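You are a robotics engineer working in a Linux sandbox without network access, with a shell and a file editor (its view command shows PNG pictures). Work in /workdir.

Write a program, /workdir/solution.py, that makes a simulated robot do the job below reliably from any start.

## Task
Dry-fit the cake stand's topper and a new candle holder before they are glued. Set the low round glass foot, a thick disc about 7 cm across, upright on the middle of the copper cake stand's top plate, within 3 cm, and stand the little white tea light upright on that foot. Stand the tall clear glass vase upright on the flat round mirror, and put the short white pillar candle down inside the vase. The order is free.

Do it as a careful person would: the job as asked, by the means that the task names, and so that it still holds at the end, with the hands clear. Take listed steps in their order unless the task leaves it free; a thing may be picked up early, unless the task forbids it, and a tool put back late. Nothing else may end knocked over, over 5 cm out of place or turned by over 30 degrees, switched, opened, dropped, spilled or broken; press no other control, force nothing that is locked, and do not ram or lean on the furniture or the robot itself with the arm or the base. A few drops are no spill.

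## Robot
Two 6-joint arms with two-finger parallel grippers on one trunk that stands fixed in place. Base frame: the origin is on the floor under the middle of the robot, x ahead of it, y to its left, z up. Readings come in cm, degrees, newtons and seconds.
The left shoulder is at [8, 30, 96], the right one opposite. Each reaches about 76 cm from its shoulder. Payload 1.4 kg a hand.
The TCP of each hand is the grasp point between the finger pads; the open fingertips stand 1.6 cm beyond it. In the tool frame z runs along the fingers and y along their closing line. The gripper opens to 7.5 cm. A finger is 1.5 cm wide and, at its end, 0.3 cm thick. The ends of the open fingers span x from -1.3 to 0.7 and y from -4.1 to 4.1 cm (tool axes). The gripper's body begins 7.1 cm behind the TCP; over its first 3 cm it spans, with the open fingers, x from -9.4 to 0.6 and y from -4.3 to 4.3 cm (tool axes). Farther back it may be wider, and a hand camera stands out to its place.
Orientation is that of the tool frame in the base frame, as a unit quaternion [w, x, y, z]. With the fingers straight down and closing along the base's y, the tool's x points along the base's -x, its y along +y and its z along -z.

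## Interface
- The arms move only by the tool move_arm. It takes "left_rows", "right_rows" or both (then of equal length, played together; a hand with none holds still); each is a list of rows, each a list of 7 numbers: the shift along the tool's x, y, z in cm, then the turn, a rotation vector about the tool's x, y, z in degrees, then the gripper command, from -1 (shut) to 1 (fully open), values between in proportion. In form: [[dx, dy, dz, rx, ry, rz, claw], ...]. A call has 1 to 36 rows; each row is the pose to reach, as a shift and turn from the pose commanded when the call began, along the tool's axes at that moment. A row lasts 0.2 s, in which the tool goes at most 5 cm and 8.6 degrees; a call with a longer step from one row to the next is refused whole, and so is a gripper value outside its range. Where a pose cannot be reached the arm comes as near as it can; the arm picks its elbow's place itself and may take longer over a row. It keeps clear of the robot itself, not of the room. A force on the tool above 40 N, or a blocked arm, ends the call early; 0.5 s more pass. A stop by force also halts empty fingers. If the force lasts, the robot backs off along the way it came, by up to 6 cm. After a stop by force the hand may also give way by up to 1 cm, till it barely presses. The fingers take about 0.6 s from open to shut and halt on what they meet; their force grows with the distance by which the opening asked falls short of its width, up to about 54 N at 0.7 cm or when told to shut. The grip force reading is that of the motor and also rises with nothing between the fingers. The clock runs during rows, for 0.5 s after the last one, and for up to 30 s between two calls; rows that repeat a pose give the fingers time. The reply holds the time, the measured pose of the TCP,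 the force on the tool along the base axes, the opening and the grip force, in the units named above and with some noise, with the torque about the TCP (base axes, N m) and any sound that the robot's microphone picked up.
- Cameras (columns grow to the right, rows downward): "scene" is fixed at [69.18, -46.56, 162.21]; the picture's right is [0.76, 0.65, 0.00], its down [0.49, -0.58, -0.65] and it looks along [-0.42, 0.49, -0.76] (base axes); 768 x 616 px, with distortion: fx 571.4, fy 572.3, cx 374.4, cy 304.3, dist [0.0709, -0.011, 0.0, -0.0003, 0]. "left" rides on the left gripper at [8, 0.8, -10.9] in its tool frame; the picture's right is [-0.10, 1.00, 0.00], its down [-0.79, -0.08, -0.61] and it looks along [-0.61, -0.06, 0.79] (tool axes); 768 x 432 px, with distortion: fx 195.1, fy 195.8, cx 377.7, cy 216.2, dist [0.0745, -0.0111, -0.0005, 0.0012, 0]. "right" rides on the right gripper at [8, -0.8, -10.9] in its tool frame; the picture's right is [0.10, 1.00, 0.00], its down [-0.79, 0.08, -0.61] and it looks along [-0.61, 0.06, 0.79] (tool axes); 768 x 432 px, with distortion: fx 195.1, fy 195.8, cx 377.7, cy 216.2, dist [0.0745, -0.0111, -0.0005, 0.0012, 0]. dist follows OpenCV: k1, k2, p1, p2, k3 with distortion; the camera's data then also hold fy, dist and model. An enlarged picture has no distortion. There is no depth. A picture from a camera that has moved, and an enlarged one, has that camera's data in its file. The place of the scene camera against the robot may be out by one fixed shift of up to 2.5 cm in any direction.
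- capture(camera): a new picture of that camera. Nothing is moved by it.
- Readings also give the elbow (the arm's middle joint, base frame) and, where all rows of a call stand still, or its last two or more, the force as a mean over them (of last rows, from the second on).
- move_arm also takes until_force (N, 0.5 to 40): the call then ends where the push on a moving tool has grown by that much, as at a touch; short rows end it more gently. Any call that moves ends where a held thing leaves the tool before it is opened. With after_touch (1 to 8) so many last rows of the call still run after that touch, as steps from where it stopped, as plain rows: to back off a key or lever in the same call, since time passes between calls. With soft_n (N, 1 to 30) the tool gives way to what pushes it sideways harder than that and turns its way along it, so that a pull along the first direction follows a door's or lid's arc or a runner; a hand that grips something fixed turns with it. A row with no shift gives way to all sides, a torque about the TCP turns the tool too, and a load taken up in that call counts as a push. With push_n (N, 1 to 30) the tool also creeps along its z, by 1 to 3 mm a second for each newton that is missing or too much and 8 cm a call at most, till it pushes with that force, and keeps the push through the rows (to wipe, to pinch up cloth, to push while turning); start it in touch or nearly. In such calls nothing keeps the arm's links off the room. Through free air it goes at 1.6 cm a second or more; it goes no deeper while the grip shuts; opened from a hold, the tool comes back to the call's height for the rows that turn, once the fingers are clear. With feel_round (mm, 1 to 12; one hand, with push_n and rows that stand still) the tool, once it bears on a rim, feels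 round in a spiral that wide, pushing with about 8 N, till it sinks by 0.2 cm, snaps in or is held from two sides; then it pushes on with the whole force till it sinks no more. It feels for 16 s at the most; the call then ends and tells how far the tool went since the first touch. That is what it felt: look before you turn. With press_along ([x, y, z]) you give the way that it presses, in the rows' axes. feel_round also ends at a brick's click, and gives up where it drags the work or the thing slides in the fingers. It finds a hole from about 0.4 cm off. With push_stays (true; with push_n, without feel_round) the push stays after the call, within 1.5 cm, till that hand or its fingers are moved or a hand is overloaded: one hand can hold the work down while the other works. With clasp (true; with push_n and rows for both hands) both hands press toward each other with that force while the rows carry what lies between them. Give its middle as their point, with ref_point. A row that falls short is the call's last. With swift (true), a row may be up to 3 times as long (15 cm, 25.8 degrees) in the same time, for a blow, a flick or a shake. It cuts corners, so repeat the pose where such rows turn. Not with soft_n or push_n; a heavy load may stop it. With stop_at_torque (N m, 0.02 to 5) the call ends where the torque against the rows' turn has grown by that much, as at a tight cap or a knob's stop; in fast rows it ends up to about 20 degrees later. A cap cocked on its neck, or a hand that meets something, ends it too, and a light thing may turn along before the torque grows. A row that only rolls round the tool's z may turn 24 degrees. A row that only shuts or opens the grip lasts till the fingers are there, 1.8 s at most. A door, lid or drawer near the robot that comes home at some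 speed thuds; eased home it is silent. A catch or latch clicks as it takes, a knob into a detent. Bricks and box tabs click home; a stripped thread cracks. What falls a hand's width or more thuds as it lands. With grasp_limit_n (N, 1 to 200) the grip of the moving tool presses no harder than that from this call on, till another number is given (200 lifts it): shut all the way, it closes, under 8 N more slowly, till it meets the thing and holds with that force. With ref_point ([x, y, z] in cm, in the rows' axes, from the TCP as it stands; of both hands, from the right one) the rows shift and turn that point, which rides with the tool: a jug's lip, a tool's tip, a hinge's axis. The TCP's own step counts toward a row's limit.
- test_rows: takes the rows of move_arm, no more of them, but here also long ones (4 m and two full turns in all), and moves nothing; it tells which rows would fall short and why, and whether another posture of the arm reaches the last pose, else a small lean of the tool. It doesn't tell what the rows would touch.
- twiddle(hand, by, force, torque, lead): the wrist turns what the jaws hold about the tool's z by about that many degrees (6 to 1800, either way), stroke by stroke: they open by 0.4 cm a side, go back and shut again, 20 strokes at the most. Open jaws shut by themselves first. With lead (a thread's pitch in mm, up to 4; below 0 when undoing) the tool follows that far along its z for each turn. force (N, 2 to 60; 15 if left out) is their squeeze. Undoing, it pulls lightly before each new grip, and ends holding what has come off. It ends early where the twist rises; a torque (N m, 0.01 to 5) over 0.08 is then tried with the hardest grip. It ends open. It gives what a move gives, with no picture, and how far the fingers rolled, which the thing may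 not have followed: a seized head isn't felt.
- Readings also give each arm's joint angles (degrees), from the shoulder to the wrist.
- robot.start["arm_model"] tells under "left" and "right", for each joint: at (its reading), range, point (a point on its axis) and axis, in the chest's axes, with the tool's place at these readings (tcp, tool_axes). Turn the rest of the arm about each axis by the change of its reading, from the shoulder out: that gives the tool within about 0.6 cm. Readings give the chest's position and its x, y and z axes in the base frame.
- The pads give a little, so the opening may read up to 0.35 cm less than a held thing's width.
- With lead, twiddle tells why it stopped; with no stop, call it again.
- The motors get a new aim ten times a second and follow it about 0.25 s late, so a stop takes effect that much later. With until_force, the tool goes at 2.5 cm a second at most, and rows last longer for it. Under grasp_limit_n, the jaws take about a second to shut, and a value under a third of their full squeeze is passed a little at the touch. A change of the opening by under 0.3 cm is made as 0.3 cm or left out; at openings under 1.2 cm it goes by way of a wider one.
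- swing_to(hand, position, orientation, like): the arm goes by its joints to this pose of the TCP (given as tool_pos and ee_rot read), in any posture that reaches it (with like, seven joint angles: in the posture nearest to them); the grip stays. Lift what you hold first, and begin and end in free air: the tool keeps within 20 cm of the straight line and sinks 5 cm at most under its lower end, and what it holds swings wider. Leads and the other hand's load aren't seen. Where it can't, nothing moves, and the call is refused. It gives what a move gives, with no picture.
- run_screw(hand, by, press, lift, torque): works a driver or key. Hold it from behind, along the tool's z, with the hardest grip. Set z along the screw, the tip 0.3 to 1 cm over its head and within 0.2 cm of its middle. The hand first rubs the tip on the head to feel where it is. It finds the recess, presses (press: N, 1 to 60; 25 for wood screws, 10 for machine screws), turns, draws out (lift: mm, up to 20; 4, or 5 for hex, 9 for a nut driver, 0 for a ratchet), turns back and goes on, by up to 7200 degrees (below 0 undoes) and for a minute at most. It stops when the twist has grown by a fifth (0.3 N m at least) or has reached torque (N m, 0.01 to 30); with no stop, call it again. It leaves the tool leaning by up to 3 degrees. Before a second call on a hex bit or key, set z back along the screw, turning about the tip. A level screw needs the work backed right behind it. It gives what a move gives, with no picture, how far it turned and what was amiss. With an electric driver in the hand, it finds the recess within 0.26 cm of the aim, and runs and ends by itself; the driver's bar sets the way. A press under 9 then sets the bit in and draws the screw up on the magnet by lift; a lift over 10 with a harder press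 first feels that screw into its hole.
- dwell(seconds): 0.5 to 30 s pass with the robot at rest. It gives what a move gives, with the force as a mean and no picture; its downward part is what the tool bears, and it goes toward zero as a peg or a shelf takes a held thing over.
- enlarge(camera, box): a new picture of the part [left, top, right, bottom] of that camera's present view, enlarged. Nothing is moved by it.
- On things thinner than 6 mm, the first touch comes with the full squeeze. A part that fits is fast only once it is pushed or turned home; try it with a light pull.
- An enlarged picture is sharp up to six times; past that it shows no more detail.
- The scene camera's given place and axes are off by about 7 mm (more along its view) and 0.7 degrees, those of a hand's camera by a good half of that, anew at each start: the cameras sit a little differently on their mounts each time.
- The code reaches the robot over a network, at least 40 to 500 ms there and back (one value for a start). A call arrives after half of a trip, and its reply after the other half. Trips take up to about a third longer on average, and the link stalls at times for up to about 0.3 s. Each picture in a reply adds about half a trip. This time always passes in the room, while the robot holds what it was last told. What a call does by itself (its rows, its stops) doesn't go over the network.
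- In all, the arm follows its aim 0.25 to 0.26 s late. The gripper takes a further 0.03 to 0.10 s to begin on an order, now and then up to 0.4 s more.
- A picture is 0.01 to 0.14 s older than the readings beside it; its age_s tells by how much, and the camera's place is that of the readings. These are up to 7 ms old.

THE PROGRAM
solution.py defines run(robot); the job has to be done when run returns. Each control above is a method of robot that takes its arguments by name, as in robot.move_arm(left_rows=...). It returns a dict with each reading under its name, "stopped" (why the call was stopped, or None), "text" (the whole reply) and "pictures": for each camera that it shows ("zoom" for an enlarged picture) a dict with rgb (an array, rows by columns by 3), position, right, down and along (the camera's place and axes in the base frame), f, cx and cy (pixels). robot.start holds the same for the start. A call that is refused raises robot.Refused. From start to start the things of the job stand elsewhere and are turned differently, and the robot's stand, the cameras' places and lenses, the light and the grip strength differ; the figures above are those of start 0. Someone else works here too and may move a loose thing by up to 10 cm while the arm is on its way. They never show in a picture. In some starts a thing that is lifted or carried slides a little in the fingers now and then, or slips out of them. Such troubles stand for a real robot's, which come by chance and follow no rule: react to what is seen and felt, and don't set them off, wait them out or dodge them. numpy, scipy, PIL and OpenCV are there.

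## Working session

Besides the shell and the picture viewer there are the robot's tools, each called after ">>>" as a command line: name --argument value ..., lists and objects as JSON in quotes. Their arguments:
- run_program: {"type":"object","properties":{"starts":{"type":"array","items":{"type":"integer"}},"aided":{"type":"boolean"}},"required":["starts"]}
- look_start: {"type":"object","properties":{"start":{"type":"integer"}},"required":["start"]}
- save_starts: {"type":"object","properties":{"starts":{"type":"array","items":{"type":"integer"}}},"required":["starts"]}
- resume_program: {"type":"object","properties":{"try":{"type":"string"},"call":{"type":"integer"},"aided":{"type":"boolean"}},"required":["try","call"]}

Start 0 reads:
time: 0.0
left_tool_pos: [49.78, 30.06, 88.75]
left_ee_rot: [0.004, 0.003, 1.0, 0.003]
left_wrist_force: [-0.4, -0.3, 0.1]
left_ft_torque: [0.04, -0.02, -0.01]
left_grip_width: 7.49
left_grip_force: 0.0
left_joint angles: [0.0, 51.8, 0.0, 50.8, 76.8, 90.3, -0.3]
left_elbow: [28.81, 30.01, 112.3]
right_tool_pos: [30.57, -29.96, 88.46]
right_ee_rot: [0.0, 0.0, 1.0, 0.004]
right_wrist_force: [0.5, 0.1, 0.7]
right_ft_torque: [0.01, -0.02, 0.02]
right_grip_width: 7.49
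right_grip_force: 0.1
right_joint angles: [-0.2, 8.0, 0.0, 118.3, 53.7, 89.6, -0.2]
right_elbow: [11.69, -29.99, 122.1]
chest position: [0.0, -0.01, 96.01]
chest axes: [[1.0, 0.0, 0.0], [0.0, 1.0, 0.0], [0.0, 0.0, 1.0]]
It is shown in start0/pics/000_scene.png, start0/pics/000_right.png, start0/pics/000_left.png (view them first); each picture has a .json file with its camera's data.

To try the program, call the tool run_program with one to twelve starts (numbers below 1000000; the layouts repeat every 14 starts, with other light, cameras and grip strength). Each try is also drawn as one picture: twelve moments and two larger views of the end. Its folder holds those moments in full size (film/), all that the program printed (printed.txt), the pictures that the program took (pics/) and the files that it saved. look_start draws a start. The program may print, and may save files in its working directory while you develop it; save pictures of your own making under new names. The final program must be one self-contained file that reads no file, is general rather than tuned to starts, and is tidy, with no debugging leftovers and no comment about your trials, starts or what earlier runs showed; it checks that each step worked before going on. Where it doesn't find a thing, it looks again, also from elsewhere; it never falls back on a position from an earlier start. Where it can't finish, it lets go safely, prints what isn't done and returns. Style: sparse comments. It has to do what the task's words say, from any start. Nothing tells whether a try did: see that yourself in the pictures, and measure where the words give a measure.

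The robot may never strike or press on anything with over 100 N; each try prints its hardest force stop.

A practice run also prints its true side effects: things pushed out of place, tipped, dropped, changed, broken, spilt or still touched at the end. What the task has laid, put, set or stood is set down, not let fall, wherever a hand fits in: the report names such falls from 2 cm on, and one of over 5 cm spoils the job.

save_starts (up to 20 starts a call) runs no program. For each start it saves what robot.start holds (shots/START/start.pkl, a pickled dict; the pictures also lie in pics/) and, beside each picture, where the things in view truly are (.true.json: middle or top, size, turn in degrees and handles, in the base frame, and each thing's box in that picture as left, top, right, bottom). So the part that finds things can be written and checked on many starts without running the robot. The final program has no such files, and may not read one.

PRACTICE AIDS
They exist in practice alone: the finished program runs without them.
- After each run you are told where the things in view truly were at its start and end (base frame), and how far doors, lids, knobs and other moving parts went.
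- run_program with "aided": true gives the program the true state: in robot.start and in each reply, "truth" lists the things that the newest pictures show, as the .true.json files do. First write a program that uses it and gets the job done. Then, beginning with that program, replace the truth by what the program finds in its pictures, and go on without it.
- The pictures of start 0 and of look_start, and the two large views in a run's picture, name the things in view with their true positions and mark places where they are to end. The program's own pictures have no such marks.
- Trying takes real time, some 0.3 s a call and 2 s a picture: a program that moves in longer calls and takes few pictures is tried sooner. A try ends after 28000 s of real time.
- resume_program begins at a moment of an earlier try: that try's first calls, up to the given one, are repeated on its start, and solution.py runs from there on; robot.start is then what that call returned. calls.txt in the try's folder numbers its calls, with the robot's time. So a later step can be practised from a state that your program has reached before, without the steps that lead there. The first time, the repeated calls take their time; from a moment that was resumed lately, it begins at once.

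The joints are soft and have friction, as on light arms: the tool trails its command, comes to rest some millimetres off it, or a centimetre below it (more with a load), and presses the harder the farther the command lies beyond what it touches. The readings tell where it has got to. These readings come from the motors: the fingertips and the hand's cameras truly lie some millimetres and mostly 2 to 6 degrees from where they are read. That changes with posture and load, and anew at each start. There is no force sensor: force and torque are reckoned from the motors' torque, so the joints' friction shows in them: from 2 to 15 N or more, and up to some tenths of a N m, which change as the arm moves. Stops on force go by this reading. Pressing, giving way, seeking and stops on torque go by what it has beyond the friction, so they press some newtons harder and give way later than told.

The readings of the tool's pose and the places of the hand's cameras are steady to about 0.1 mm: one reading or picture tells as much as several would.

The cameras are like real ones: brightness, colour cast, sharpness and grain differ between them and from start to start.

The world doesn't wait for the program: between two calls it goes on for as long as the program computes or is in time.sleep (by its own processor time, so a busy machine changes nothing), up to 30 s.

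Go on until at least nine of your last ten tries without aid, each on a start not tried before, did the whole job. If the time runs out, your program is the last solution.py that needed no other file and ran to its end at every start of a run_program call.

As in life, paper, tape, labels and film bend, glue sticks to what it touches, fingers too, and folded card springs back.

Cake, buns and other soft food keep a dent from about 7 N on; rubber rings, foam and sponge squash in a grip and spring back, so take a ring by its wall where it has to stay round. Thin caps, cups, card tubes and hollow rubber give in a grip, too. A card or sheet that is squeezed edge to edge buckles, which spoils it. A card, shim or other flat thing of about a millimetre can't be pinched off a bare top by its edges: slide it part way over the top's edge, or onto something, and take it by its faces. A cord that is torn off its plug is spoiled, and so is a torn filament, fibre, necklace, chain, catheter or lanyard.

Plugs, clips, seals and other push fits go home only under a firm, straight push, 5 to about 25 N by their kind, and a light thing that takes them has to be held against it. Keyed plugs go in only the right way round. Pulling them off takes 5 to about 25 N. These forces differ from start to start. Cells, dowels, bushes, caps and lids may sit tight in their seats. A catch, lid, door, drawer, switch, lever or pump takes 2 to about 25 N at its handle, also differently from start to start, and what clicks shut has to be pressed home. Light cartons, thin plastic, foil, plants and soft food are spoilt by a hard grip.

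```bash
cd /workdir; ls -laR . | head -50; cat start0/pics/*.json; nproc; free -g; python3 -c "import cv2, scipy, numpy; print(cv2.__version__, scipy.__version__, numpy.__version__)"; pip list 2>/dev/null
```

```text
.:
total 16
drwxr-xr-x  4 agent agent 4096 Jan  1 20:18 .
drwxr-xr-x 22 root  root  4096 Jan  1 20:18 ..
drwxr-xr-x  2 agent agent 4096 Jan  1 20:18 pics
drwxr-xr-x  3 agent agent 4096 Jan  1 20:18 start0

./pics:
total 8
drwxr-xr-x 2 agent agent 4096 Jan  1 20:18 .
drwxr-xr-x 4 agent agent 4096 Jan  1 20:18 ..

./start0:
total 12
drwxr-xr-x 3 agent agent 4096 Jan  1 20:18 .
drwxr-xr-x 4 agent agent 4096 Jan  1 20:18 ..
drwxr-xr-x 2 agent agent 4096 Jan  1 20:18 pics

./start0/pics:
total 1616
drwxr-xr-x 2 agent agent   4096 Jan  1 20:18 .
drwxr-xr-x 3 agent agent   4096 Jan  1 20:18 ..
-rw-r--r-- 1 agent agent    271 Jan  1  1970 000_left.json
-rw-r--r-- 1 agent agent 466956 Jan  1  1970 000_left.png
-rw-r--r-- 1 agent agent    272 Jan  1  1970 000_right.json
-rw-r--r-- 1 agent agent 490158 Jan  1  1970 000_right.png
-rw-r--r-- 1 agent agent    271 Jan  1  1970 000_scene.json
-rw-r--r-- 1 agent agent 669268 Jan  1  1970 000_scene.png
{"position": [41.65, 30.73, 99.63], "right": [0.102, 0.9947, 0.0054], "down": [0.78, -0.0834, 0.6202], "along": [0.6175, -0.059, -0.7844], "f": 195.1, "cx": 377.7, "cy": 216.2, "fy": 195.8, "dist": [0.0745, -0.0111, -0.0005, 0.0012, 0], "model": "radial", "age_s": 0.095}{"position": [22.68, -30.82, 99.28], "right": [-0.098, 0.9952, 0.006], "down": [0.7859, 0.0736, 0.614], "along": [0.6106, 0.0649, -0.7893], "f": 195.1, "cx": 377.7, "cy": 216.2, "fy": 195.8, "dist": [0.0745, -0.0111, -0.0005, 0.0012, 0], "model": "radial", "age_s": 0.079}{"position": [69.18, -46.56, 162.21], "right": [0.7636, 0.6457, 0.0], "down": [0.4919, -0.5816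, -0.6479], "along": [-0.4184, 0.4947, -0.7617], "f": 571.4, "cx": 374.4, "cy": 304.3, "fy": 572.3, "dist": [0.0709, -0.011, 0.0, -0.0003, 0], "model": "radial", "age_s": 0.071}2
               total        used        free      shared  buff/cache   available
Mem:               3           0           3           0           0           3
Swap:              0           0           0
4.12.0 1.16.1 2.3.5
```

View /workdir/start0/pics/000_scene.png

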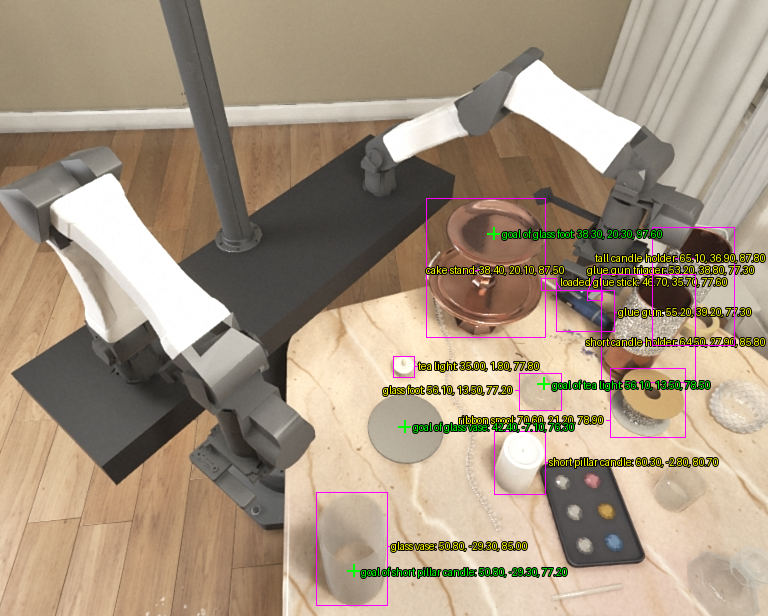

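View /workdir/start0/pics/000_right.png

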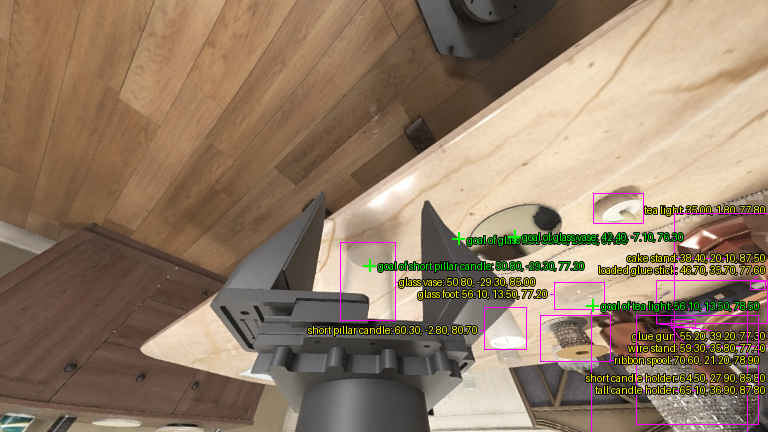

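View /workdir/start0/pics/000_left.png

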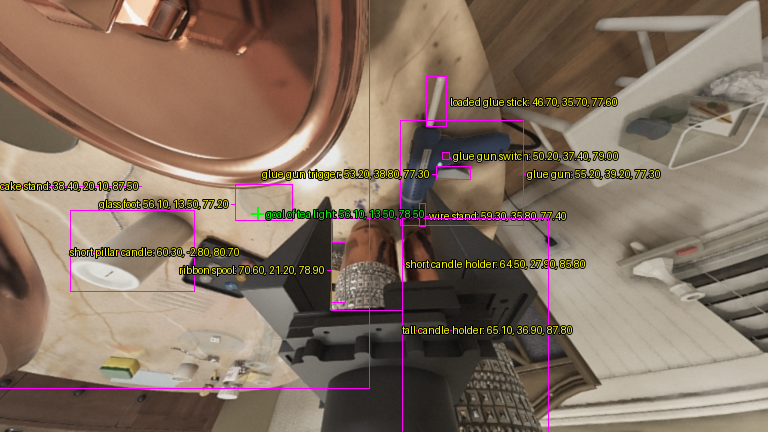

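>>> save_starts --starts '[0,1,2,3,4,5,6,7,8,9,10,11,12,13,14,15,16,17,18,19]'

```text
shots/0: start.pkl, pics/000_scene.true.json, pics/000_right.true.json, pics/000_left.true.json
shots/1: start.pkl, pics/000_scene.true.json, pics/000_right.true.json, pics/000_left.true.json
shots/2: start.pkl, pics/000_scene.true.json, pics/000_right.true.json, pics/000_left.true.json
shots/3: start.pkl, pics/000_scene.true.json, pics/000_right.true.json, pics/000_left.true.json
shots/4: start.pkl, pics/000_scene.true.json, pics/000_right.true.json, pics/000_left.true.json
shots/5: start.pkl, pics/000_scene.true.json, pics/000_right.true.json, pics/000_left.true.json
shots/6: start.pkl, pics/000_scene.true.json, pics/000_right.true.json, pics/000_left.true.json
shots/7: start.pkl, pics/000_scene.true.json, pics/000_right.true.json, pics/000_left.true.json
shots/8: start.pkl, pics/000_scene.true.json, pics/000_right.true.json, pics/000_left.true.json
shots/9: start.pkl, pics/000_scene.true.json, pics/000_right.true.json, pics/000_left.true.json
shots/10: start.pkl, pics/000_scene.true.json, pics/000_right.true.json, pics/000_left.true.json
shots/11: start.pkl, pics/000_scene.true.json, pics/000_right.true.json, pics/000_left.true.json
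shots/12: start.pkl, pics/000_scene.true.json, pics/000_right.true.json, pics/000_left.true.json
shots/13: start.pkl, pics/000_scene.true.json, pics/000_right.true.json, pics/000_left.true.json
shots/14: start.pkl, pics/000_scene.true.json, pics/000_right.true.json, pics/000_left.true.json
shots/15: start.pkl, pics/000_scene.true.json, pics/000_right.true.json, pics/000_left.true.json
shots/16: start.pkl, pics/000_scene.true.json, pics/000_right.true.json, pics/000_left.true.json
start 17: the simulator could not run this start; take another
shots/18: start.pkl, pics/000_scene.true.json, pics/000_right.true.json, pics/000_left.true.json
shots/19: start.pkl, pics/000_scene.true.json, pics/000_right.true.json, pics/000_left.true.json
```

```bash
cd /workdir; ls shots/0 shots/0/pics; cat shots/0/pics/000_scene.true.json; echo; python3 -c "
import pickle
d=pickle.load(open('shots/0/start.pkl','rb'))
for k,v in d.items():
    if k=='pictures':
        for c,p in v.items(): print(c,{a:(b.shape if a=='rgb' else b) for a,b in p.items()})
    else: print(k,repr(v))
"
```

```text
shots/0:
pics
start.pkl

shots/0/pics:
000_left.json
000_left.png
000_left.true.json
000_right.json
000_right.png
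000_right.true.json
000_scene.json
000_scene.png
000_scene.true.json
{"time_s": 0.0, "things": [{"name": "glass foot", "centre": [56.1, 13.5, 77.2], "size": [7.2, 7.2, 2.4], "yaw": -151.0, "tilt": 0, "foot_top_z": [76.0, 78.5], "box": [519, 373, 561, 410]}, {"name": "cake stand's top plate", "top": [38.3, 20.3, 97.6], "size": [8.0, 8.0], "yaw": -45.0}, {"name": "tea light", "centre": [35.0, 1.8, 77.8], "size": [3.8, 3.8, 3.6], "yaw": -157.0, "tilt": 0, "foot_top_z": [76.0, 79.6], "box": [393, 356, 414, 377]}, {"name": "glass foot's top", "top": [56.1, 13.5, 78.5], "size": [4.0, 4.0], "yaw": -151.0}, {"name": "glass vase", "centre": [50.8, -29.3, 85.0], "size": [8.2, 8.2, 18.0], "yaw": 124.0, "tilt": 0, "foot_top_z": [76.0, 94.0], "box": [316, 492, 387, 605]}, {"name": "round mirror", "top": [42.4, -7.1, 76.3], "size": [8.4, 8.4], "yaw": -45.0}, {"name": "short pillar candle", "centre": [60.3, -2.8, 80.7], "size": [5.8, 5.8, 9.4], "yaw": 132.0, "tilt": 0, "foot_top_z": [76.0, 85.4], "box": [494, 431, 545, 494]}, {"name": "glue gun switch", "centre": [50.2, 37.4, 79.0], "handles": [[50.2, 37.4, 79.2]], "moves": "slides", "axis": [0.99, -0.16, -0.01], "now": 0.6, "shut_open": [0.0, 0.6]}, {"name": "loaded glue stick", "centre": [46.7, 35.7, 77.6], "moves": "slides", "axis": [0.99, -0.16, -0.01], "now": 0.0, "shut_open": [0.0, 9.6], "box": [541, 278, 556, 290]}, {"name": "glue gun", "centre": [55.2, 39.2, 77.3], "size": [13.8, 12.5, 3.0], "yaw": -9.0, "tilt": 4, "foot_top_z": [75.4, 79.2], "box": [556, 290, 614, 331]}, {"name": "glue gun trigger", "centre": [53.2, 38.8, 77.3], "handles": [[54.0, 39.8, 77.2]], "moves": "turns", "axis": [0.02, 0.06, 1.0], "pivot": [52.8, 36.3, 77.5], "now": -0.0, "shut_open": [0.0, 17.0], "box": [587, 291, 602, 300]}, {"name": "cake stand", "centre":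 [38.4, 20.1, 87.5], "size": [20.2, 20.6, 22.9], "yaw": -45.0, "tilt": 0, "foot_top_z": [76.0, 98.9], "box": [426, 198, 545, 337]}, {"name": "short candle holder", "centre": [64.5, 27.9, 85.8], "size": [8.6, 8.6, 19.6], "yaw": -25.0, "tilt": 0, "foot_top_z": [76.0, 95.6], "box": [601, 274, 695, 382]}, {"name": "wire stand", "centre": [59.3, 35.8, 77.4], "handles": [[60.9, 35.8, 77.4]], "moves": "turns", "axis": [0.02, 0.06, 1.0], "pivot": [57.3, 35.4, 77.4], "now": -0.0, "shut_open": [0.0, 75.0]}, {"name": "tall candle holder", "centre": [65.1, 36.9, 87.8], "size": [8.7, 8.7, 23.6], "yaw": -5.0, "tilt": 0, "foot_top_z": [76.0, 99.6], "box": [652, 227, 734, 345]}, {"name": "ribbon spool", "centre": [70.6, 21.2, 78.9], "size": [9.4, 9.4, 5.8], "yaw": -45.0, "tilt": 0, "foot_top_z": [76.0, 81.8], "box": [610, 368, 685, 437]}]}
stopped None
text 'time: 0.0\nleft_tool_pos: [49.78, 30.06, 88.75]\nleft_ee_rot: [0.004, 0.003, 1.0, 0.003]\nleft_wrist_force: [-0.4, -0.3, 0.1]\nleft_ft_torque: [0.04, -0.02, -0.01]\nleft_grip_width: 7.49\nleft_grip_force: 0.0\nleft_joint angles: [0.0, 51.8, 0.0, 50.8, 76.8, 90.3, -0.3]\nleft_elbow: [28.81, 30.01, 112.3]\nright_tool_pos: [30.57, -29.96, 88.46]\nright_ee_rot: [0.0, 0.0, 1.0, 0.004]\nright_wrist_force: [0.5, 0.1, 0.7]\nright_ft_torque: [0.01, -0.02, 0.02]\nright_grip_width: 7.49\nright_grip_force: 0.1\nright_joint angles: [-0.2, 8.0, 0.0, 118.3, 53.7, 89.6, -0.2]\nright_elbow: [11.69, -29.99, 122.1]\nchest position: [0.0, -0.01, 96.01]\nchest axes: [[1.0, 0.0, 0.0], [0.0, 1.0, 0.0], [0.0, 0.0, 1.0]]'
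time 0.0
left_tool_pos [49.78, 30.06, 88.75]
left_ee_rot [0.004, 0.003, 1.0, 0.003]
left_wrist_force [-0.4, -0.3, 0.1]
left_ft_torque [0.04, -0.02, -0.01]
left_grip_width 7.49
left_grip_force 0.0
left_joint angles [0.0, 51.8, 0.0, 50.8, 76.8, 90.3, -0.3]
left_elbow [28.81, 30.01, 112.3]
right_tool_pos [30.57, -29.96, 88.46]
right_ee_rot [0.0, 0.0, 1.0, 0.004]
right_wrist_force [0.5, 0.1, 0.7]
right_ft_torque [0.01, -0.02, 0.02]
right_grip_width 7.49
right_grip_force 0.1
right_joint angles [-0.2, 8.0, 0.0, 118.3, 53.7, 89.6, -0.2]
right_elbow [11.69, -29.99, 122.1]
chest position [0.0, -0.01, 96.01]
chest axes [[1.0, 0.0, 0.0], [0.0, 1.0, 0.0], [0.0, 0.0, 1.0]]
scene {'position': array([ 69.18, -46.56, 162.21]), 'right': array([0.7636, 0.6457, 0.    ]), 'down': array([ 0.4919, -0.5816, -0.6479]), 'along': array([-0.4184,  0.4947, -0.7617]), 'f': 571.4, 'cx': 374.4, 'cy': 304.3, 'fy': 572.3, 'dist': array([ 0.0709, -0.011 ,  0.    , -0.0003,  0.    ]), 'model': 'radial', 'age_s': 0.071, 'rgb': (616, 768, 3)}
right {'position': array([ 22.68, -30.82,  99.28]), 'right': array([-0.098 ,  0.9952,  0.006 ]), 'down': array([0.7859, 0.0736, 0.614 ]), 'along': array([ 0.6106,  0.0649, -0.7893]), 'f': 195.1, 'cx': 377.7, 'cy': 216.2, 'fy': 195.8, 'dist': array([ 0.0745, -0.0111, -0.0005,  0.0012,  0.    ]), 'model': 'radial', 'age_s': 0.079, 'rgb': (432, 768, 3)}
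left {'position': array([41.65, 30.73, 99.63]), 'right': array([0.102 , 0.9947, 0.0054]), 'down': array([ 0.78  , -0.0834,  0.6202]), 'along': array([ 0.6175, -0.059 , -0.7844]), 'f': 195.1, 'cx': 377.7, 'cy': 216.2, 'fy': 195.8, 'dist': array([ 0.0745, -0.0111, -0.0005,  0.0012,  0.    ]), 'model': 'radial', 'age_s': 0.095, 'rgb': (432, 768, 3)}
arm_model {'left': {'at': [0.03, 51.82, 0.0, 50.79, 76.85, 90.3, -0.25], 'range': [[-148.0, 173.0], [-88.0, 118.0], [0.0, 0.0], [2.0, 175.0], [-88.0, 88.0], [2.0, 178.0], [-118.0, 118.0]], 'point': [[6.0, 30.0, -4.09], [8.0, 30.0, 0.0], [8.0, 30.0, 0.0], [28.75, 29.99, 16.32], [53.97, 29.97, 16.82], [57.99, 29.97, 9.46], [54.08, 29.99, 5.89]], 'axis': [[0.0, 0.0, -1.0], [0.0005, 1.0, 0.0], [0.0, 0.0, 0.0], [0.0005, 1.0, 0.0], [0.0005, 1.0, 0.0], [1.0, -0.0005, 0.0095], [-0.0095, -0.0053, 0.9999]], 'slides': [False, False, False, False, False, False, False], 'tcp': [49.8, 30.08, -7.25], 'tool_axes': [[-0.9999, 0.0049, -0.0095], [0.0049, 1.0, 0.0053], [0.0095, 0.0053, -0.9999]]}, 'right': {'at': [-0.18, 7.96, 0.0, 118.3, 53.7, 89.6, -0.19], 'range': [[-148.0, 173.0], [-88.0, 118.0], [0.0, 0.0], [2.0, 175.0], [-88.0, 88.0], [2.0, 178.0], [-118.0, 118.0]], 'point': [[6.0, -30.0, -4.09], [8.0, -30.0, 0.0], [8.0, -30.0, 0.0], [11.66, -30.02, 26.15], [34.96, -30.09, 16.49], [38.92, -30.1, 9.09], [34.97, -30.07, 5.56]], 'axis': [[0.0, 0.0, 1.0], [0.0031, 1.0, 0.0], [0.0, 0.0, 0.0], [0.0031, 1.0, 0.0], [0.0031, 1.0, 0.0], [-1.0, 0.0031, -0.0007], [0.0007, 0.007, -1.0]], 'slides': [False, False, False, False, False, False, False], 'tcp': [30.58, -29.97, -7.54], 'tool_axes': [[-1.0, -0.0002, -0.0007], [-0.0002, 1.0, 0.007], [0.0007, 0.007, -1.0]]}}
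```

```bash
cd /workdir; cat > tab.py <<'E'
import json,pickle,glob,os,sys
for s in sorted(int(x) for x in os.listdir('shots')):
    f=f'shots/{s}/pics/000_scene.true.json'
    if not os.path.exists(f): continue
    t={x['name']:x for x in json.load(open(f))['things']}
    d=pickle.load(open(f'shots/{s}/start.pkl','rb'))
    print('---',s,'cam',d['pictures']['scene']['position'],d['pictures']['scene']['along'],d['pictures']['scene']['f'],'L',d['left_tool_pos'],'R',d['right_tool_pos'],'chest',d['chest position'])
    for n,x in t.items():
        if 'size' in x: print('   ',n,x.get('centre',x.get('top')),x['size'],x.get('foot_top_z'),x.get('yaw'))
E
python3 tab.py
```

```text
--- 0 cam [ 69.18 -46.56 162.21] [-0.4184  0.4947 -0.7617] 571.4 L [49.78, 30.06, 88.75] R [30.57, -29.96, 88.46] chest [0.0, -0.01, 96.01]
    glass foot [56.1, 13.5, 77.2] [7.2, 7.2, 2.4] [76.0, 78.5] -151.0
    cake stand's top plate [38.3, 20.3, 97.6] [8.0, 8.0] None -45.0
    tea light [35.0, 1.8, 77.8] [3.8, 3.8, 3.6] [76.0, 79.6] -157.0
    glass foot's top [56.1, 13.5, 78.5] [4.0, 4.0] None -151.0
    glass vase [50.8, -29.3, 85.0] [8.2, 8.2, 18.0] [76.0, 94.0] 124.0
    round mirror [42.4, -7.1, 76.3] [8.4, 8.4] None -45.0
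    short pillar candle [60.3, -2.8, 80.7] [5.8, 5.8, 9.4] [76.0, 85.4] 132.0
    glue gun [55.2, 39.2, 77.3] [13.8, 12.5, 3.0] [75.4, 79.2] -9.0
    cake stand [38.4, 20.1, 87.5] [20.2, 20.6, 22.9] [76.0, 98.9] -45.0
    short candle holder [64.5, 27.9, 85.8] [8.6, 8.6, 19.6] [76.0, 95.6] -25.0
    tall candle holder [65.1, 36.9, 87.8] [8.7, 8.7, 23.6] [76.0, 99.6] -5.0
    ribbon spool [70.6, 21.2, 78.9] [9.4, 9.4, 5.8] [76.0, 81.8] -45.0
--- 1 cam [ 84.28 -46.33 142.16] [-0.5813  0.593  -0.5572] 651.5 L [49.72, 30.11, 88.57] R [39.97, -30.08, 88.42] chest [0.01, -0.0, 95.98]
    glass foot [55.1, 13.5, 77.2] [7.2, 7.2, 2.4] [76.0, 78.5] -59.0
    cake stand's top plate [38.3, 20.3, 97.6] [8.0, 8.0] None -45.0
    tea light [36.2, 2.5, 77.8] [3.8, 3.8, 3.6] [76.0, 79.6] 53.0
    glass foot's top [55.1, 13.5, 78.5] [4.0, 4.0] None -59.0
    glass vase [52.4, -14.6, 85.0] [8.2, 8.2, 18.0] [76.0, 94.0] 148.0
    round mirror [42.4, -7.1, 76.3] [8.4, 8.4] None -45.0
    short pillar candle [63.4, -6.9, 80.7] [5.8, 5.8, 9.4] [76.0, 85.4] -137.0
    glue gun [55.2, 39.2, 77.3] [13.8, 12.5, 3.0] [75.4, 79.2] -9.0
    cake stand [38.4, 20.1, 87.5] [20.2, 20.6, 22.9] [76.0, 98.9] -45.0
    short candle holder [64.5, 27.9, 85.8] [8.6, 8.6, 19.6] [76.0, 95.6] -25.0
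    tall candle holder [65.1, 36.9, 87.8] [8.7, 8.7, 23.6] [76.0, 99.6] -5.0
    ribbon spool [70.6, 21.2, 78.9] [9.4, 9.4, 5.8] [76.0, 81.8] -45.0
--- 2 cam [ 94.37   4.28 155.21] [-0.6824 -0.0916 -0.7252] 591.8 L [39.56, 30.15, 88.75] R [30.63, -30.12, 88.47] chest [-0.0, 0.01, 96.0]
    glass foot [54.5, 6.9, 77.2] [7.2, 7.2, 2.4] [76.0, 78.5] -6.0
    cake stand's top plate [38.5, 20.3, 97.6] [8.0, 8.0] None -46.0
    tea light [29.1, -3.8, 77.8] [3.8, 3.8, 3.6] [76.0, 79.6] 120.0
    glass foot's top [54.5, 6.9, 78.5] [4.0, 4.0] None -6.0
    glass vase [47.2, -23.5, 85.0] [8.2, 8.2, 18.0] [76.0, 94.0] 8.0
    round mirror [42.4, -7.1, 76.3] [8.4, 8.4] None -45.0
    short pillar candle [64.3, -7.7, 80.7] [5.8, 5.8, 9.4] [76.0, 85.4] -53.0
    cake stand [38.5, 20.1, 87.5] [20.2, 20.6, 22.9] [76.0, 98.9] -46.0
    glue gun [55.2, 39.2, 77.3] [13.8, 12.5, 3.0] [75.4, 79.2] -9.0
    short candle holder [64.5, 27.9, 85.8] [8.6, 8.6, 19.6] [76.0, 95.6] -25.0
    tall candle holder [65.1, 36.9, 87.8] [8.7, 8.7, 23.6] [76.0, 99.6] -5.0
--- 3 cam [ 84.12 -32.25 160.14] [-0.594   0.3214 -0.7375] 602.0 L [39.88, 30.22, 88.67] R [30.69, -29.96, 88.45] chest [0.01, -0.01, 96.0]
    glass foot [53.0, 13.0, 77.2] [7.2, 7.2, 2.4] [76.0, 78.5] 138.0
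    cake stand's top plate [38.3, 20.3, 97.6] [8.0, 8.0] None -45.0
    tea light [35.2, 1.0, 77.8] [3.8, 3.8, 3.6] [76.0, 79.6] 164.0
    glass foot's top [53.0, 13.0, 78.5] [4.0, 4.0] None 138.0
    glass vase [53.1, -26.9, 85.0] [8.2, 8.2, 18.0] [76.0, 94.0] 52.0
    round mirror [42.4, -7.1, 76.3] [8.4, 8.4] None -45.0
    short pillar candle [58.7, 2.1, 80.7] [5.8, 5.8, 9.4] [76.0, 85.4] -45.0
    cake stand [38.4, 20.1, 87.5] [20.2, 20.6, 22.9] [76.0, 98.9] -45.0
    glue gun [55.2, 39.2, 77.3] [13.8, 12.5, 3.0] [75.4, 79.2] -9.0
    short candle holder [64.5, 27.9, 85.8] [8.6, 8.6, 19.6] [76.0, 95.6] -25.0
    tall candle holder [65.1, 36.9, 87.8] [8.7, 8.7, 23.6] [76.0, 99.6] -5.0
--- 4 cam [ 81.79  45.88 148.91] [-0.5202 -0.6328 -0.5735] 706.3 L [39.65, 30.06, 88.77] R [30.63, -29.77, 88.4] chest [-0.01, -0.01, 96.0]
    glass foot [46.5, 4.7, 77.2] [7.2, 7.2, 2.4] [76.0, 78.5] -144.0
    cake stand's top plate [34.8, 16.8, 97.6] [8.0, 8.0] None -45.0
    tea light [33.3, -2.1, 77.8] [3.8, 3.8, 3.6] [76.0, 79.6] 149.0
    glass foot's top [46.5, 4.7, 78.5] [4.0, 4.0] None -144.0
    glass vase [49.8, -29.3, 85.0] [8.2, 8.2, 18.0] [76.0, 94.0] -37.0
    round mirror [38.9, -10.6, 76.1] [12.7, 12.7, 0.3] [76.0, 76.3] -45.0
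    short pillar candle [53.2, -3.5, 80.7] [5.8, 5.8, 9.4] [76.0, 85.4] -127.0
    cake stand [34.9, 16.6, 87.5] [20.2, 20.6, 22.9] [76.0, 98.9] -45.0
    glue gun [51.6, 35.7, 77.3] [13.8, 12.5, 3.0] [75.4, 79.2] -9.0
    tall candle holder [61.5, 33.4, 87.8] [8.7, 8.7, 23.6] [76.0, 99.6] -5.0
    short candle holder [60.9, 24.4, 85.8] [8.6, 8.6, 19.6] [76.0, 95.6] -25.0
--- 5 cam [127.49  53.27 156.01] [-0.7254 -0.4638 -0.5086] 821.0 L [30.66, 29.9, 88.42] R [39.77, -30.09, 88.42] chest [-0.01, 0.02, 96.01]
    glass foot [58.6, 10.4, 77.2] [7.2, 7.2, 2.4] [76.0, 78.5] 44.0
    cake stand's top plate [41.9, 16.8, 97.6] [8.0, 8.0] None -45.0
    tea light [34.9, -7.8, 77.8] [3.8, 3.8, 3.6] [76.0, 79.6] -156.0
    glass foot's top [58.6, 10.4, 78.5] [4.0, 4.0] None 44.0
    glass vase [59.4, -23.5, 85.0] [8.2, 8.2, 18.0] [76.0, 94.0] 35.0
    round mirror [46.0, -10.6, 76.1] [12.7, 12.7, 0.3] [76.0, 76.3] -45.0
    short pillar candle [61.8, 0.3, 80.7] [5.8, 5.8, 9.4] [76.0, 85.4] 42.0
    cake stand [41.9, 16.6, 87.5] [20.2, 20.6, 22.9] [76.0, 98.9] -45.0
    glue gun [58.7, 35.7, 77.3] [13.8, 12.5, 3.0] [75.4, 79.2] -9.0
    short candle holder [68.0, 24.4, 85.8] [8.6, 8.6, 19.6] [76.0, 95.6] -25.0
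    tall candle holder [68.6, 33.4, 87.8] [8.7, 8.7, 23.6] [76.0, 99.6] -5.0
--- 6 cam [ 59.06 -58.04 153.87] [-0.2658  0.6917 -0.6715] 617.3 L [39.83, 30.18, 88.66] R [30.6, -29.81, 88.45] chest [-0.02, 0.0, 96.01]
    glass foot [50.3, 9.1, 77.2] [7.2, 7.2, 2.4] [76.0, 78.5] -112.0
    cake stand's top plate [38.5, 20.4, 97.6] [8.0, 8.0] None -47.0
    tea light [31.8, -3.5, 77.8] [3.8, 3.8, 3.6] [76.0, 79.6] -45.0
    glass foot's top [50.3, 9.1, 78.5] [4.0, 4.0] None -112.0
    glass vase [50.9, -27.0, 85.0] [8.2, 8.2, 18.0] [76.0, 94.0] 173.0
    round mirror [42.4, -7.1, 76.1] [12.7, 12.7, 0.3] [76.0, 76.3] -45.0
    short pillar candle [63.7, 12.4, 80.7] [5.8, 5.8, 9.4] [76.0, 85.4] -153.0
    cake stand [38.5, 20.2, 87.5] [20.2, 20.6, 22.9] [76.0, 98.9] -47.0
    glue gun [55.2, 39.2, 77.3] [13.8, 12.5, 3.0] [75.4, 79.2] -9.0
    short candle holder [64.5, 27.9, 85.8] [8.6, 8.6, 19.6] [76.0, 95.6] -25.0
    tall candle holder [65.1, 36.9, 87.8] [8.7, 8.7, 23.6] [76.0, 99.6] -5.0
--- 7 cam [110.77  -2.14 143.46] [-0.8051  0.0576 -0.5904] 627.9 L [38.2, 41.29, 88.9] R [39.71, -30.2, 88.41] chest [0.01, -0.0, 95.99]
    glass foot [63.4, 19.2, 77.2] [7.2, 7.2, 2.4] [76.0, 78.5] 71.0
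    cake stand's top plate [45.4, 27.4, 97.6] [8.0, 8.0] None -45.0
    tea light [32.7, -1.6, 77.8] [3.8, 3.8, 3.6] [76.0, 79.6] 7.0
    glass foot's top [63.4, 19.2, 78.5] [4.0, 4.0] None 71.0
    glass vase [52.9, -18.8, 85.0] [8.2, 8.2, 18.0] [76.0, 94.0] 28.0
    round mirror [49.5, 0.0, 76.1] [12.7, 12.7, 0.3] [76.0, 76.3] -45.0
    short pillar candle [69.9, 0.4, 80.7] [5.8, 5.8, 9.4] [76.0, 85.4] -138.0
    cake stand [45.5, 27.2, 87.5] [20.2, 20.6, 22.9] [76.0, 98.9] -45.0
    glue gun [62.3, 46.3, 77.3] [13.8, 12.5, 3.0] [75.4, 79.2] -9.0
    tall candle holder [72.1, 44.0, 87.8] [8.7, 8.7, 23.6] [76.0, 99.6] -5.0
    short candle holder [71.5, 35.0, 85.8] [8.6, 8.6, 19.6] [76.0, 95.6] -25.0
--- 8 cam [ 81.57 -42.41 162.01] [-0.4581  0.4504 -0.7664] 551.0 L [30.85, 30.05, 88.48] R [39.64, -29.71, 88.42] chest [-0.0, 0.01, 95.99]
    glass foot [59.9, 12.1, 77.2] [7.2, 7.2, 2.4] [76.0, 78.5] 42.0
    cake stand's top plate [41.9, 16.8, 97.6] [8.0, 8.0] None -45.0
    tea light [32.4, -6.6, 77.8] [3.8, 3.8, 3.6] [76.0, 79.6] 97.0
    glass foot's top [59.9, 12.1, 78.5] [4.0, 4.0] None 42.0
    glass vase [62.6, -26.2, 85.0] [8.2, 8.2, 18.0] [76.0, 94.0] -97.0
    round mirror [46.0, -10.6, 76.1] [12.7, 12.7, 0.3] [76.0, 76.3] -45.0
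    short pillar candle [62.2, -1.4, 80.7] [5.8, 5.8, 9.4] [76.0, 85.4] -45.0
    cake stand [41.9, 16.6, 87.5] [20.2, 20.6, 22.9] [76.0, 98.9] -45.0
    glue gun [58.7, 35.7, 77.3] [13.8, 12.5, 3.0] [75.4, 79.2] -9.0
    short candle holder [68.0, 24.4, 85.8] [8.6, 8.6, 19.6] [76.0, 95.6] -25.0
    tall candle holder [68.6, 33.4, 87.8] [8.7, 8.7, 23.6] [76.0, 99.6] -5.0
--- 9 cam [ 77.83 -47.23 157.52] [-0.4622  0.5265 -0.7136] 573.0 L [39.5, 30.25, 88.81] R [39.71, -30.09, 88.62] chest [0.01, -0.0, 96.0]
    glass foot [53.5, 11.9, 77.2] [7.2, 7.2, 2.4] [76.0, 78.5] -52.0
    cake stand's top plate [35.4, 17.0, 97.6] [8.0, 8.0] None -54.0
    tea light [32.3, -3.9, 77.8] [3.8, 3.8, 3.6] [76.0, 79.6] -157.0
    glass foot's top [53.5, 11.9, 78.5] [4.0, 4.0] None -52.0
    glass vase [52.5, -30.5, 85.0] [8.2, 8.2, 18.0] [76.0, 94.0] -160.0
    round mirror [38.9, -10.6, 76.1] [12.7, 12.7, 0.3] [76.0, 76.3] -45.0
    short pillar candle [50.6, 2.0, 80.7] [5.8, 5.8, 9.4] [76.0, 85.4] 41.0
    cake stand [35.4, 16.8, 87.5] [20.2, 20.6, 22.9] [76.0, 98.9] -54.0
    glue gun [51.6, 35.7, 77.3] [13.8, 12.5, 3.0] [75.4, 79.2] -9.0
    tall candle holder [61.5, 33.4, 87.8] [8.7, 8.7, 23.6] [76.0, 99.6] -5.0
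    short candle holder [60.9, 24.4, 85.8] [8.6, 8.6, 19.6] [76.0, 95.6] -25.0
--- 10 cam [101.53 -37.06 195.77] [-0.4959  0.2899 -0.8186] 821.0 L [40.22, 30.18, 88.88] R [39.78, -30.08, 88.45] chest [0.0, 0.0, 96.0]
    glass foot [63.6, 11.3, 77.2] [7.2, 7.2, 2.4] [76.0, 78.5] -30.0
    cake stand's top plate [38.3, 20.3, 97.6] [8.0, 8.0] None -45.0
    tea light [31.9, -4.3, 77.8] [3.8, 3.8, 3.6] [76.0, 79.6] -87.0
    glass foot's top [63.6, 11.3, 78.5] [4.0, 4.0] None -30.0
    glass vase [54.0, -30.0, 85.0] [8.2, 8.2, 18.0] [76.0, 94.0] 34.0
    round mirror [42.4, -7.1, 76.1] [12.7, 12.7, 0.3] [76.0, 76.3] -45.0
    short pillar candle [53.5, 4.9, 80.7] [5.8, 5.8, 9.4] [76.0, 85.4] -27.0
    cake stand [38.4, 20.1, 87.5] [20.2, 20.6, 22.9] [76.0, 98.9] -45.0
    glue gun [55.2, 39.2, 77.3] [13.8, 12.5, 3.0] [75.4, 79.2] -9.0
    short candle holder [64.5, 27.9, 85.8] [8.6, 8.6, 19.6] [76.0, 95.6] -25.0
    tall candle holder [65.1, 36.9, 87.8] [8.7, 8.7, 23.6] [76.0, 99.6] -5.0
--- 11 cam [ 65.3  -49.55 160.69] [-0.4004  0.5214 -0.7535] 566.1 L [39.73, 30.22, 88.55] R [30.65, -29.85, 88.48] chest [0.01, 0.0, 96.01]
    glass foot [52.1, 9.7, 77.2] [7.2, 7.2, 2.4] [76.0, 78.5] 174.0
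    cake stand's top plate [34.8, 16.8, 97.6] [8.0, 8.0] None -45.0
    tea light [32.0, -4.5, 77.8] [3.8, 3.8, 3.6] [76.0, 79.6] -91.0
    glass foot's top [52.1, 9.7, 78.5] [4.0, 4.0] None 174.0
    glass vase [48.9, -29.6, 85.0] [8.2, 8.2, 18.0] [76.0, 94.0] -95.0
    round mirror [38.9, -10.6, 76.1] [12.7, 12.7, 0.3] [76.0, 76.3] -45.0
    short pillar candle [55.2, -1.4, 80.7] [5.8, 5.8, 9.4] [76.0, 85.4] -45.0
    cake stand [34.9, 16.6, 87.5] [20.2, 20.6, 22.9] [76.0, 98.9] -45.0
    glue gun [51.6, 35.7, 77.3] [13.8, 12.5, 3.0] [75.4, 79.2] -9.0
    tall candle holder [61.5, 33.4, 87.8] [8.7, 8.7, 23.6] [76.0, 99.6] -5.0
    short candle holder [60.9, 24.4, 85.8] [8.6, 8.6, 19.6] [76.0, 95.6] -25.0
--- 12 cam [ 85.95 -34.2  154.72] [-0.6425  0.3509 -0.6812] 638.6 L [39.78, 29.89, 88.68] R [30.68, -30.06, 88.46] chest [0.0, -0.01, 96.01]
    glass foot [52.0, 9.6, 77.2] [7.2, 7.2, 2.4] [76.0, 78.5] -115.0
    cake stand's top plate [38.3, 20.3, 97.6] [8.0, 8.0] None -45.0
    tea light [36.8, 1.5, 77.8] [3.8, 3.8, 3.6] [76.0, 79.6] -33.0
    glass foot's top [52.0, 9.6, 78.5] [4.0, 4.0] None -115.0
    glass vase [49.8, -26.6, 85.0] [8.2, 8.2, 18.0] [76.0, 94.0] 61.0
    round mirror [42.4, -7.1, 76.1] [12.7, 12.7, 0.3] [76.0, 76.3] -45.0
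    short pillar candle [58.7, 2.1, 80.7] [5.8, 5.8, 9.4] [76.0, 85.4] -45.0
    cake stand [38.4, 20.1, 87.5] [20.2, 20.6, 22.9] [76.0, 98.9] -45.0
    glue gun [55.2, 39.2, 77.3] [13.8, 12.5, 3.0] [75.4, 79.2] -9.0
    short candle holder [64.5, 27.9, 85.8] [8.6, 8.6, 19.6] [76.0, 95.6] -25.0
    tall candle holder [65.1, 36.9, 87.8] [8.7, 8.7, 23.6] [76.0, 99.6] -5.0
--- 13 cam [ 82.93 -21.82 164.75] [-0.5547  0.2217 -0.802 ] 605.5 L [30.67, 30.22, 88.57] R [39.87, -29.76, 88.51] chest [-0.01, 0.01, 96.01]
    glass foot [58.6, 10.0, 77.2] [7.2, 7.2, 2.4] [76.0, 78.5] -110.0
    cake stand's top plate [41.9, 16.8, 97.6] [8.0, 8.0] None -45.0
    tea light [38.2, -0.4, 77.8] [3.8, 3.8, 3.6] [76.0, 79.6] 12.0
    glass foot's top [58.6, 10.0, 78.5] [4.0, 4.0] None -110.0
    glass vase [55.6, -22.7, 85.0] [8.2, 8.2, 18.0] [76.0, 94.0] -63.0
    round mirror [46.0, -10.6, 76.1] [12.7, 12.7, 0.3] [76.0, 76.3] -45.0
    short pillar candle [65.5, 2.8, 80.7] [5.8, 5.8, 9.4] [76.0, 85.4] 45.0
    cake stand [41.9, 16.6, 87.5] [20.2, 20.6, 22.9] [76.0, 98.9] -45.0
    glue gun [58.7, 35.7, 77.3] [13.8, 12.5, 3.0] [75.4, 79.2] -9.0
    short candle holder [68.0, 24.4, 85.8] [8.6, 8.6, 19.6] [76.0, 95.6] -25.0
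    tall candle holder [68.6, 33.4, 87.8] [8.7, 8.7, 23.6] [76.0, 99.6] -5.0
--- 14 cam [ 65.31 -53.55 158.17] [-0.3735  0.5846 -0.7202] 588.5 L [49.53, 30.16, 88.87] R [30.52, -30.21, 88.43] chest [0.02, 0.03, 96.01]
    glass foot [56.1, 13.5, 77.2] [7.2, 7.2, 2.4] [76.0, 78.5] -151.0
    cake stand's top plate [38.3, 20.3, 97.6] [8.0, 8.0] None -45.0
    tea light [35.0, 1.8, 77.8] [3.8, 3.8, 3.6] [76.0, 79.6] -157.0
    glass foot's top [56.1, 13.5, 78.5] [4.0, 4.0] None -151.0
    glass vase [50.8, -29.3, 85.0] [8.2, 8.2, 18.0] [76.0, 94.0] 124.0
    round mirror [42.4, -7.1, 76.3] [8.4, 8.4] None -45.0
    short pillar candle [60.3, -2.8, 80.7] [5.8, 5.8, 9.4] [76.0, 85.4] 132.0
    glue gun [55.2, 39.2, 77.3] [13.8, 12.5, 3.0] [75.4, 79.2] -9.0
    cake stand [38.4, 20.1, 87.5] [20.2, 20.6, 22.9] [76.0, 98.9] -45.0
    short candle holder [64.5, 27.9, 85.8] [8.6, 8.6, 19.6] [76.0, 95.6] -25.0
    tall candle holder [65.1, 36.9, 87.8] [8.7, 8.7, 23.6] [76.0, 99.6] -5.0
    ribbon spool [70.6, 21.2, 78.9] [9.4, 9.4, 5.8] [76.0, 81.8] -45.0
--- 15 cam [ 64.8  -35.37 164.84] [-0.363   0.4734 -0.8026] 614.1 L [49.73, 30.0, 88.55] R [39.96, -29.96, 88.49] chest [0.01, -0.0, 95.99]
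    glass foot [55.1, 13.5, 77.2] [7.2, 7.2, 2.4] [76.0, 78.5] -59.0
    cake stand's top plate [38.3, 20.3, 97.6] [8.0, 8.0] None -45.0
    tea light [36.2, 2.5, 77.8] [3.8, 3.8, 3.6] [76.0, 79.6] 53.0
    glass foot's top [55.1, 13.5, 78.5] [4.0, 4.0] None -59.0
    glass vase [52.4, -14.6, 85.0] [8.2, 8.2, 18.0] [76.0, 94.0] 148.0
    round mirror [42.4, -7.1, 76.3] [8.4, 8.4] None -45.0
    short pillar candle [63.4, -6.9, 80.7] [5.8, 5.8, 9.4] [76.0, 85.4] -137.0
    glue gun [55.2, 39.2, 77.3] [13.8, 12.5, 3.0] [75.4, 79.2] -9.0
    cake stand [38.4, 20.1, 87.5] [20.2, 20.6, 22.9] [76.0, 98.9] -45.0
    short candle holder [64.5, 27.9, 85.8] [8.6, 8.6, 19.6] [76.0, 95.6] -25.0
    tall candle holder [65.1, 36.9, 87.8] [8.7, 8.7, 23.6] [76.0, 99.6] -5.0
    ribbon spool [70.6, 21.2, 78.9] [9.4, 9.4, 5.8] [76.0, 81.8] -45.0
--- 16 cam [ 94.52 -28.61 146.95] [-0.7101  0.3038 -0.6352] 579.3 L [40.2, 30.2, 88.88] R [30.61, -29.83, 88.46] chest [0.01, -0.0, 96.01]
    glass foot [54.5, 6.9, 77.2] [7.2, 7.2, 2.4] [76.0, 78.5] -6.0
    cake stand's top plate [38.3, 20.3, 97.6] [8.0, 8.0] None -45.0
    tea light [29.1, -3.8, 77.8] [3.8, 3.8, 3.6] [76.0, 79.6] 120.0
    glass foot's top [54.5, 6.9, 78.5] [4.0, 4.0] None -6.0
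    glass vase [47.2, -23.5, 85.0] [8.2, 8.2, 18.0] [76.0, 94.0] 8.0
    round mirror [42.4, -7.1, 76.1] [12.7, 12.7, 0.3] [76.0, 76.3] -45.0
    short pillar candle [64.3, -7.7, 80.7] [5.8, 5.8, 9.4] [76.0, 85.4] -53.0
    cake stand [38.4, 20.1, 87.5] [20.2, 20.6, 22.9] [76.0, 98.9] -45.0
    glue gun [55.2, 39.2, 77.3] [13.8, 12.5, 3.0] [75.4, 79.2] -9.0
    short candle holder [64.5, 27.9, 85.8] [8.6, 8.6, 19.6] [76.0, 95.6] -25.0
    tall candle holder [65.1, 36.9, 87.8] [8.7, 8.7, 23.6] [76.0, 99.6] -5.0
--- 18 cam [ 71.53 -46.19 160.14] [-0.4936  0.4566 -0.7402] 575.8 L [39.55, 30.05, 88.69] R [30.65, -29.82, 88.41] chest [-0.0, -0.02, 95.99]
    glass foot [46.5, 4.7, 77.2] [7.2, 7.2, 2.4] [76.0, 78.5] -144.0
    cake stand's top plate [34.8, 16.8, 97.6] [8.0, 8.0] None -45.0
    tea light [33.3, -2.1, 77.8] [3.8, 3.8, 3.6] [76.0, 79.6] 149.0
    glass foot's top [46.5, 4.7, 78.5] [4.0, 4.0] None -144.0
    glass vase [49.8, -29.3, 85.0] [8.2, 8.2, 18.0] [76.0, 94.0] -37.0
    round mirror [38.9, -10.6, 76.1] [12.7, 12.7, 0.3] [76.0, 76.3] -45.0
    short pillar candle [53.2, -3.5, 80.7] [5.8, 5.8, 9.4] [76.0, 85.4] -127.0
    cake stand [34.9, 16.6, 87.5] [20.2, 20.6, 22.9] [76.0, 98.9] -45.0
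    glue gun [51.6, 35.7, 77.3] [13.8, 12.5, 3.0] [75.4, 79.2] -9.0
    tall candle holder [61.5, 33.4, 87.8] [8.7, 8.7, 23.6] [76.0, 99.6] -5.0
    short candle holder [60.9, 24.4, 85.8] [8.6, 8.6, 19.6] [76.0, 95.6] -25.0
--- 19 cam [122.81  34.48 175.14] [-0.6729 -0.3207 -0.6666] 821.0 L [30.64, 30.33, 88.43] R [39.73, -30.24, 88.34] chest [-0.01, -0.0, 96.01]
    glass foot [58.6, 10.4, 77.2] [7.2, 7.2, 2.4] [76.0, 78.5] 44.0
    cake stand's top plate [41.9, 16.8, 97.6] [8.0, 8.0] None -45.0
    tea light [34.9, -7.8, 77.8] [3.8, 3.8, 3.6] [76.0, 79.6] -156.0
    glass foot's top [58.6, 10.4, 78.5] [4.0, 4.0] None 44.0
    glass vase [59.4, -23.5, 85.0] [8.2, 8.2, 18.0] [76.0, 94.0] 35.0
    round mirror [46.0, -10.6, 76.1] [12.7, 12.7, 0.3] [76.0, 76.3] -45.0
    short pillar candle [61.8, 0.3, 80.7] [5.8, 5.8, 9.4] [76.0, 85.4] 42.0
    cake stand [41.9, 16.6, 87.5] [20.2, 20.6, 22.9] [76.0, 98.9] -45.0
    glue gun [58.7, 35.7, 77.3] [13.8, 12.5, 3.0] [75.4, 79.2] -9.0
    short candle holder [68.0, 24.4, 85.8] [8.6, 8.6, 19.6] [76.0, 95.6] -25.0
    tall candle holder [68.6, 33.4, 87.8] [8.7, 8.7, 23.6] [76.0, 99.6] -5.0
```

```bash
cd /workdir; python3 -c "
import pickle,numpy as np,cv2,os
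ims=[]
for s in range(17):
    d=pickle.load(open(f'shots/{s}/start.pkl','rb'))
    im=d['pictures']['scene']['rgb'][:,:,::-1].copy()
    cv2.putText(im,str(s),(10,40),0,1.2,(0,0,255),2)
    ims.append(im)
os.makedirs('v',exist_ok=True)
for k in range(4):
    a=ims[4*k:4*k+4]
    cv2.imwrite(f'v/m{k}.png',np.vstack([np.hstack(a[:2]),np.hstack(a[2:])]))
"
```

```text
(no output)
```

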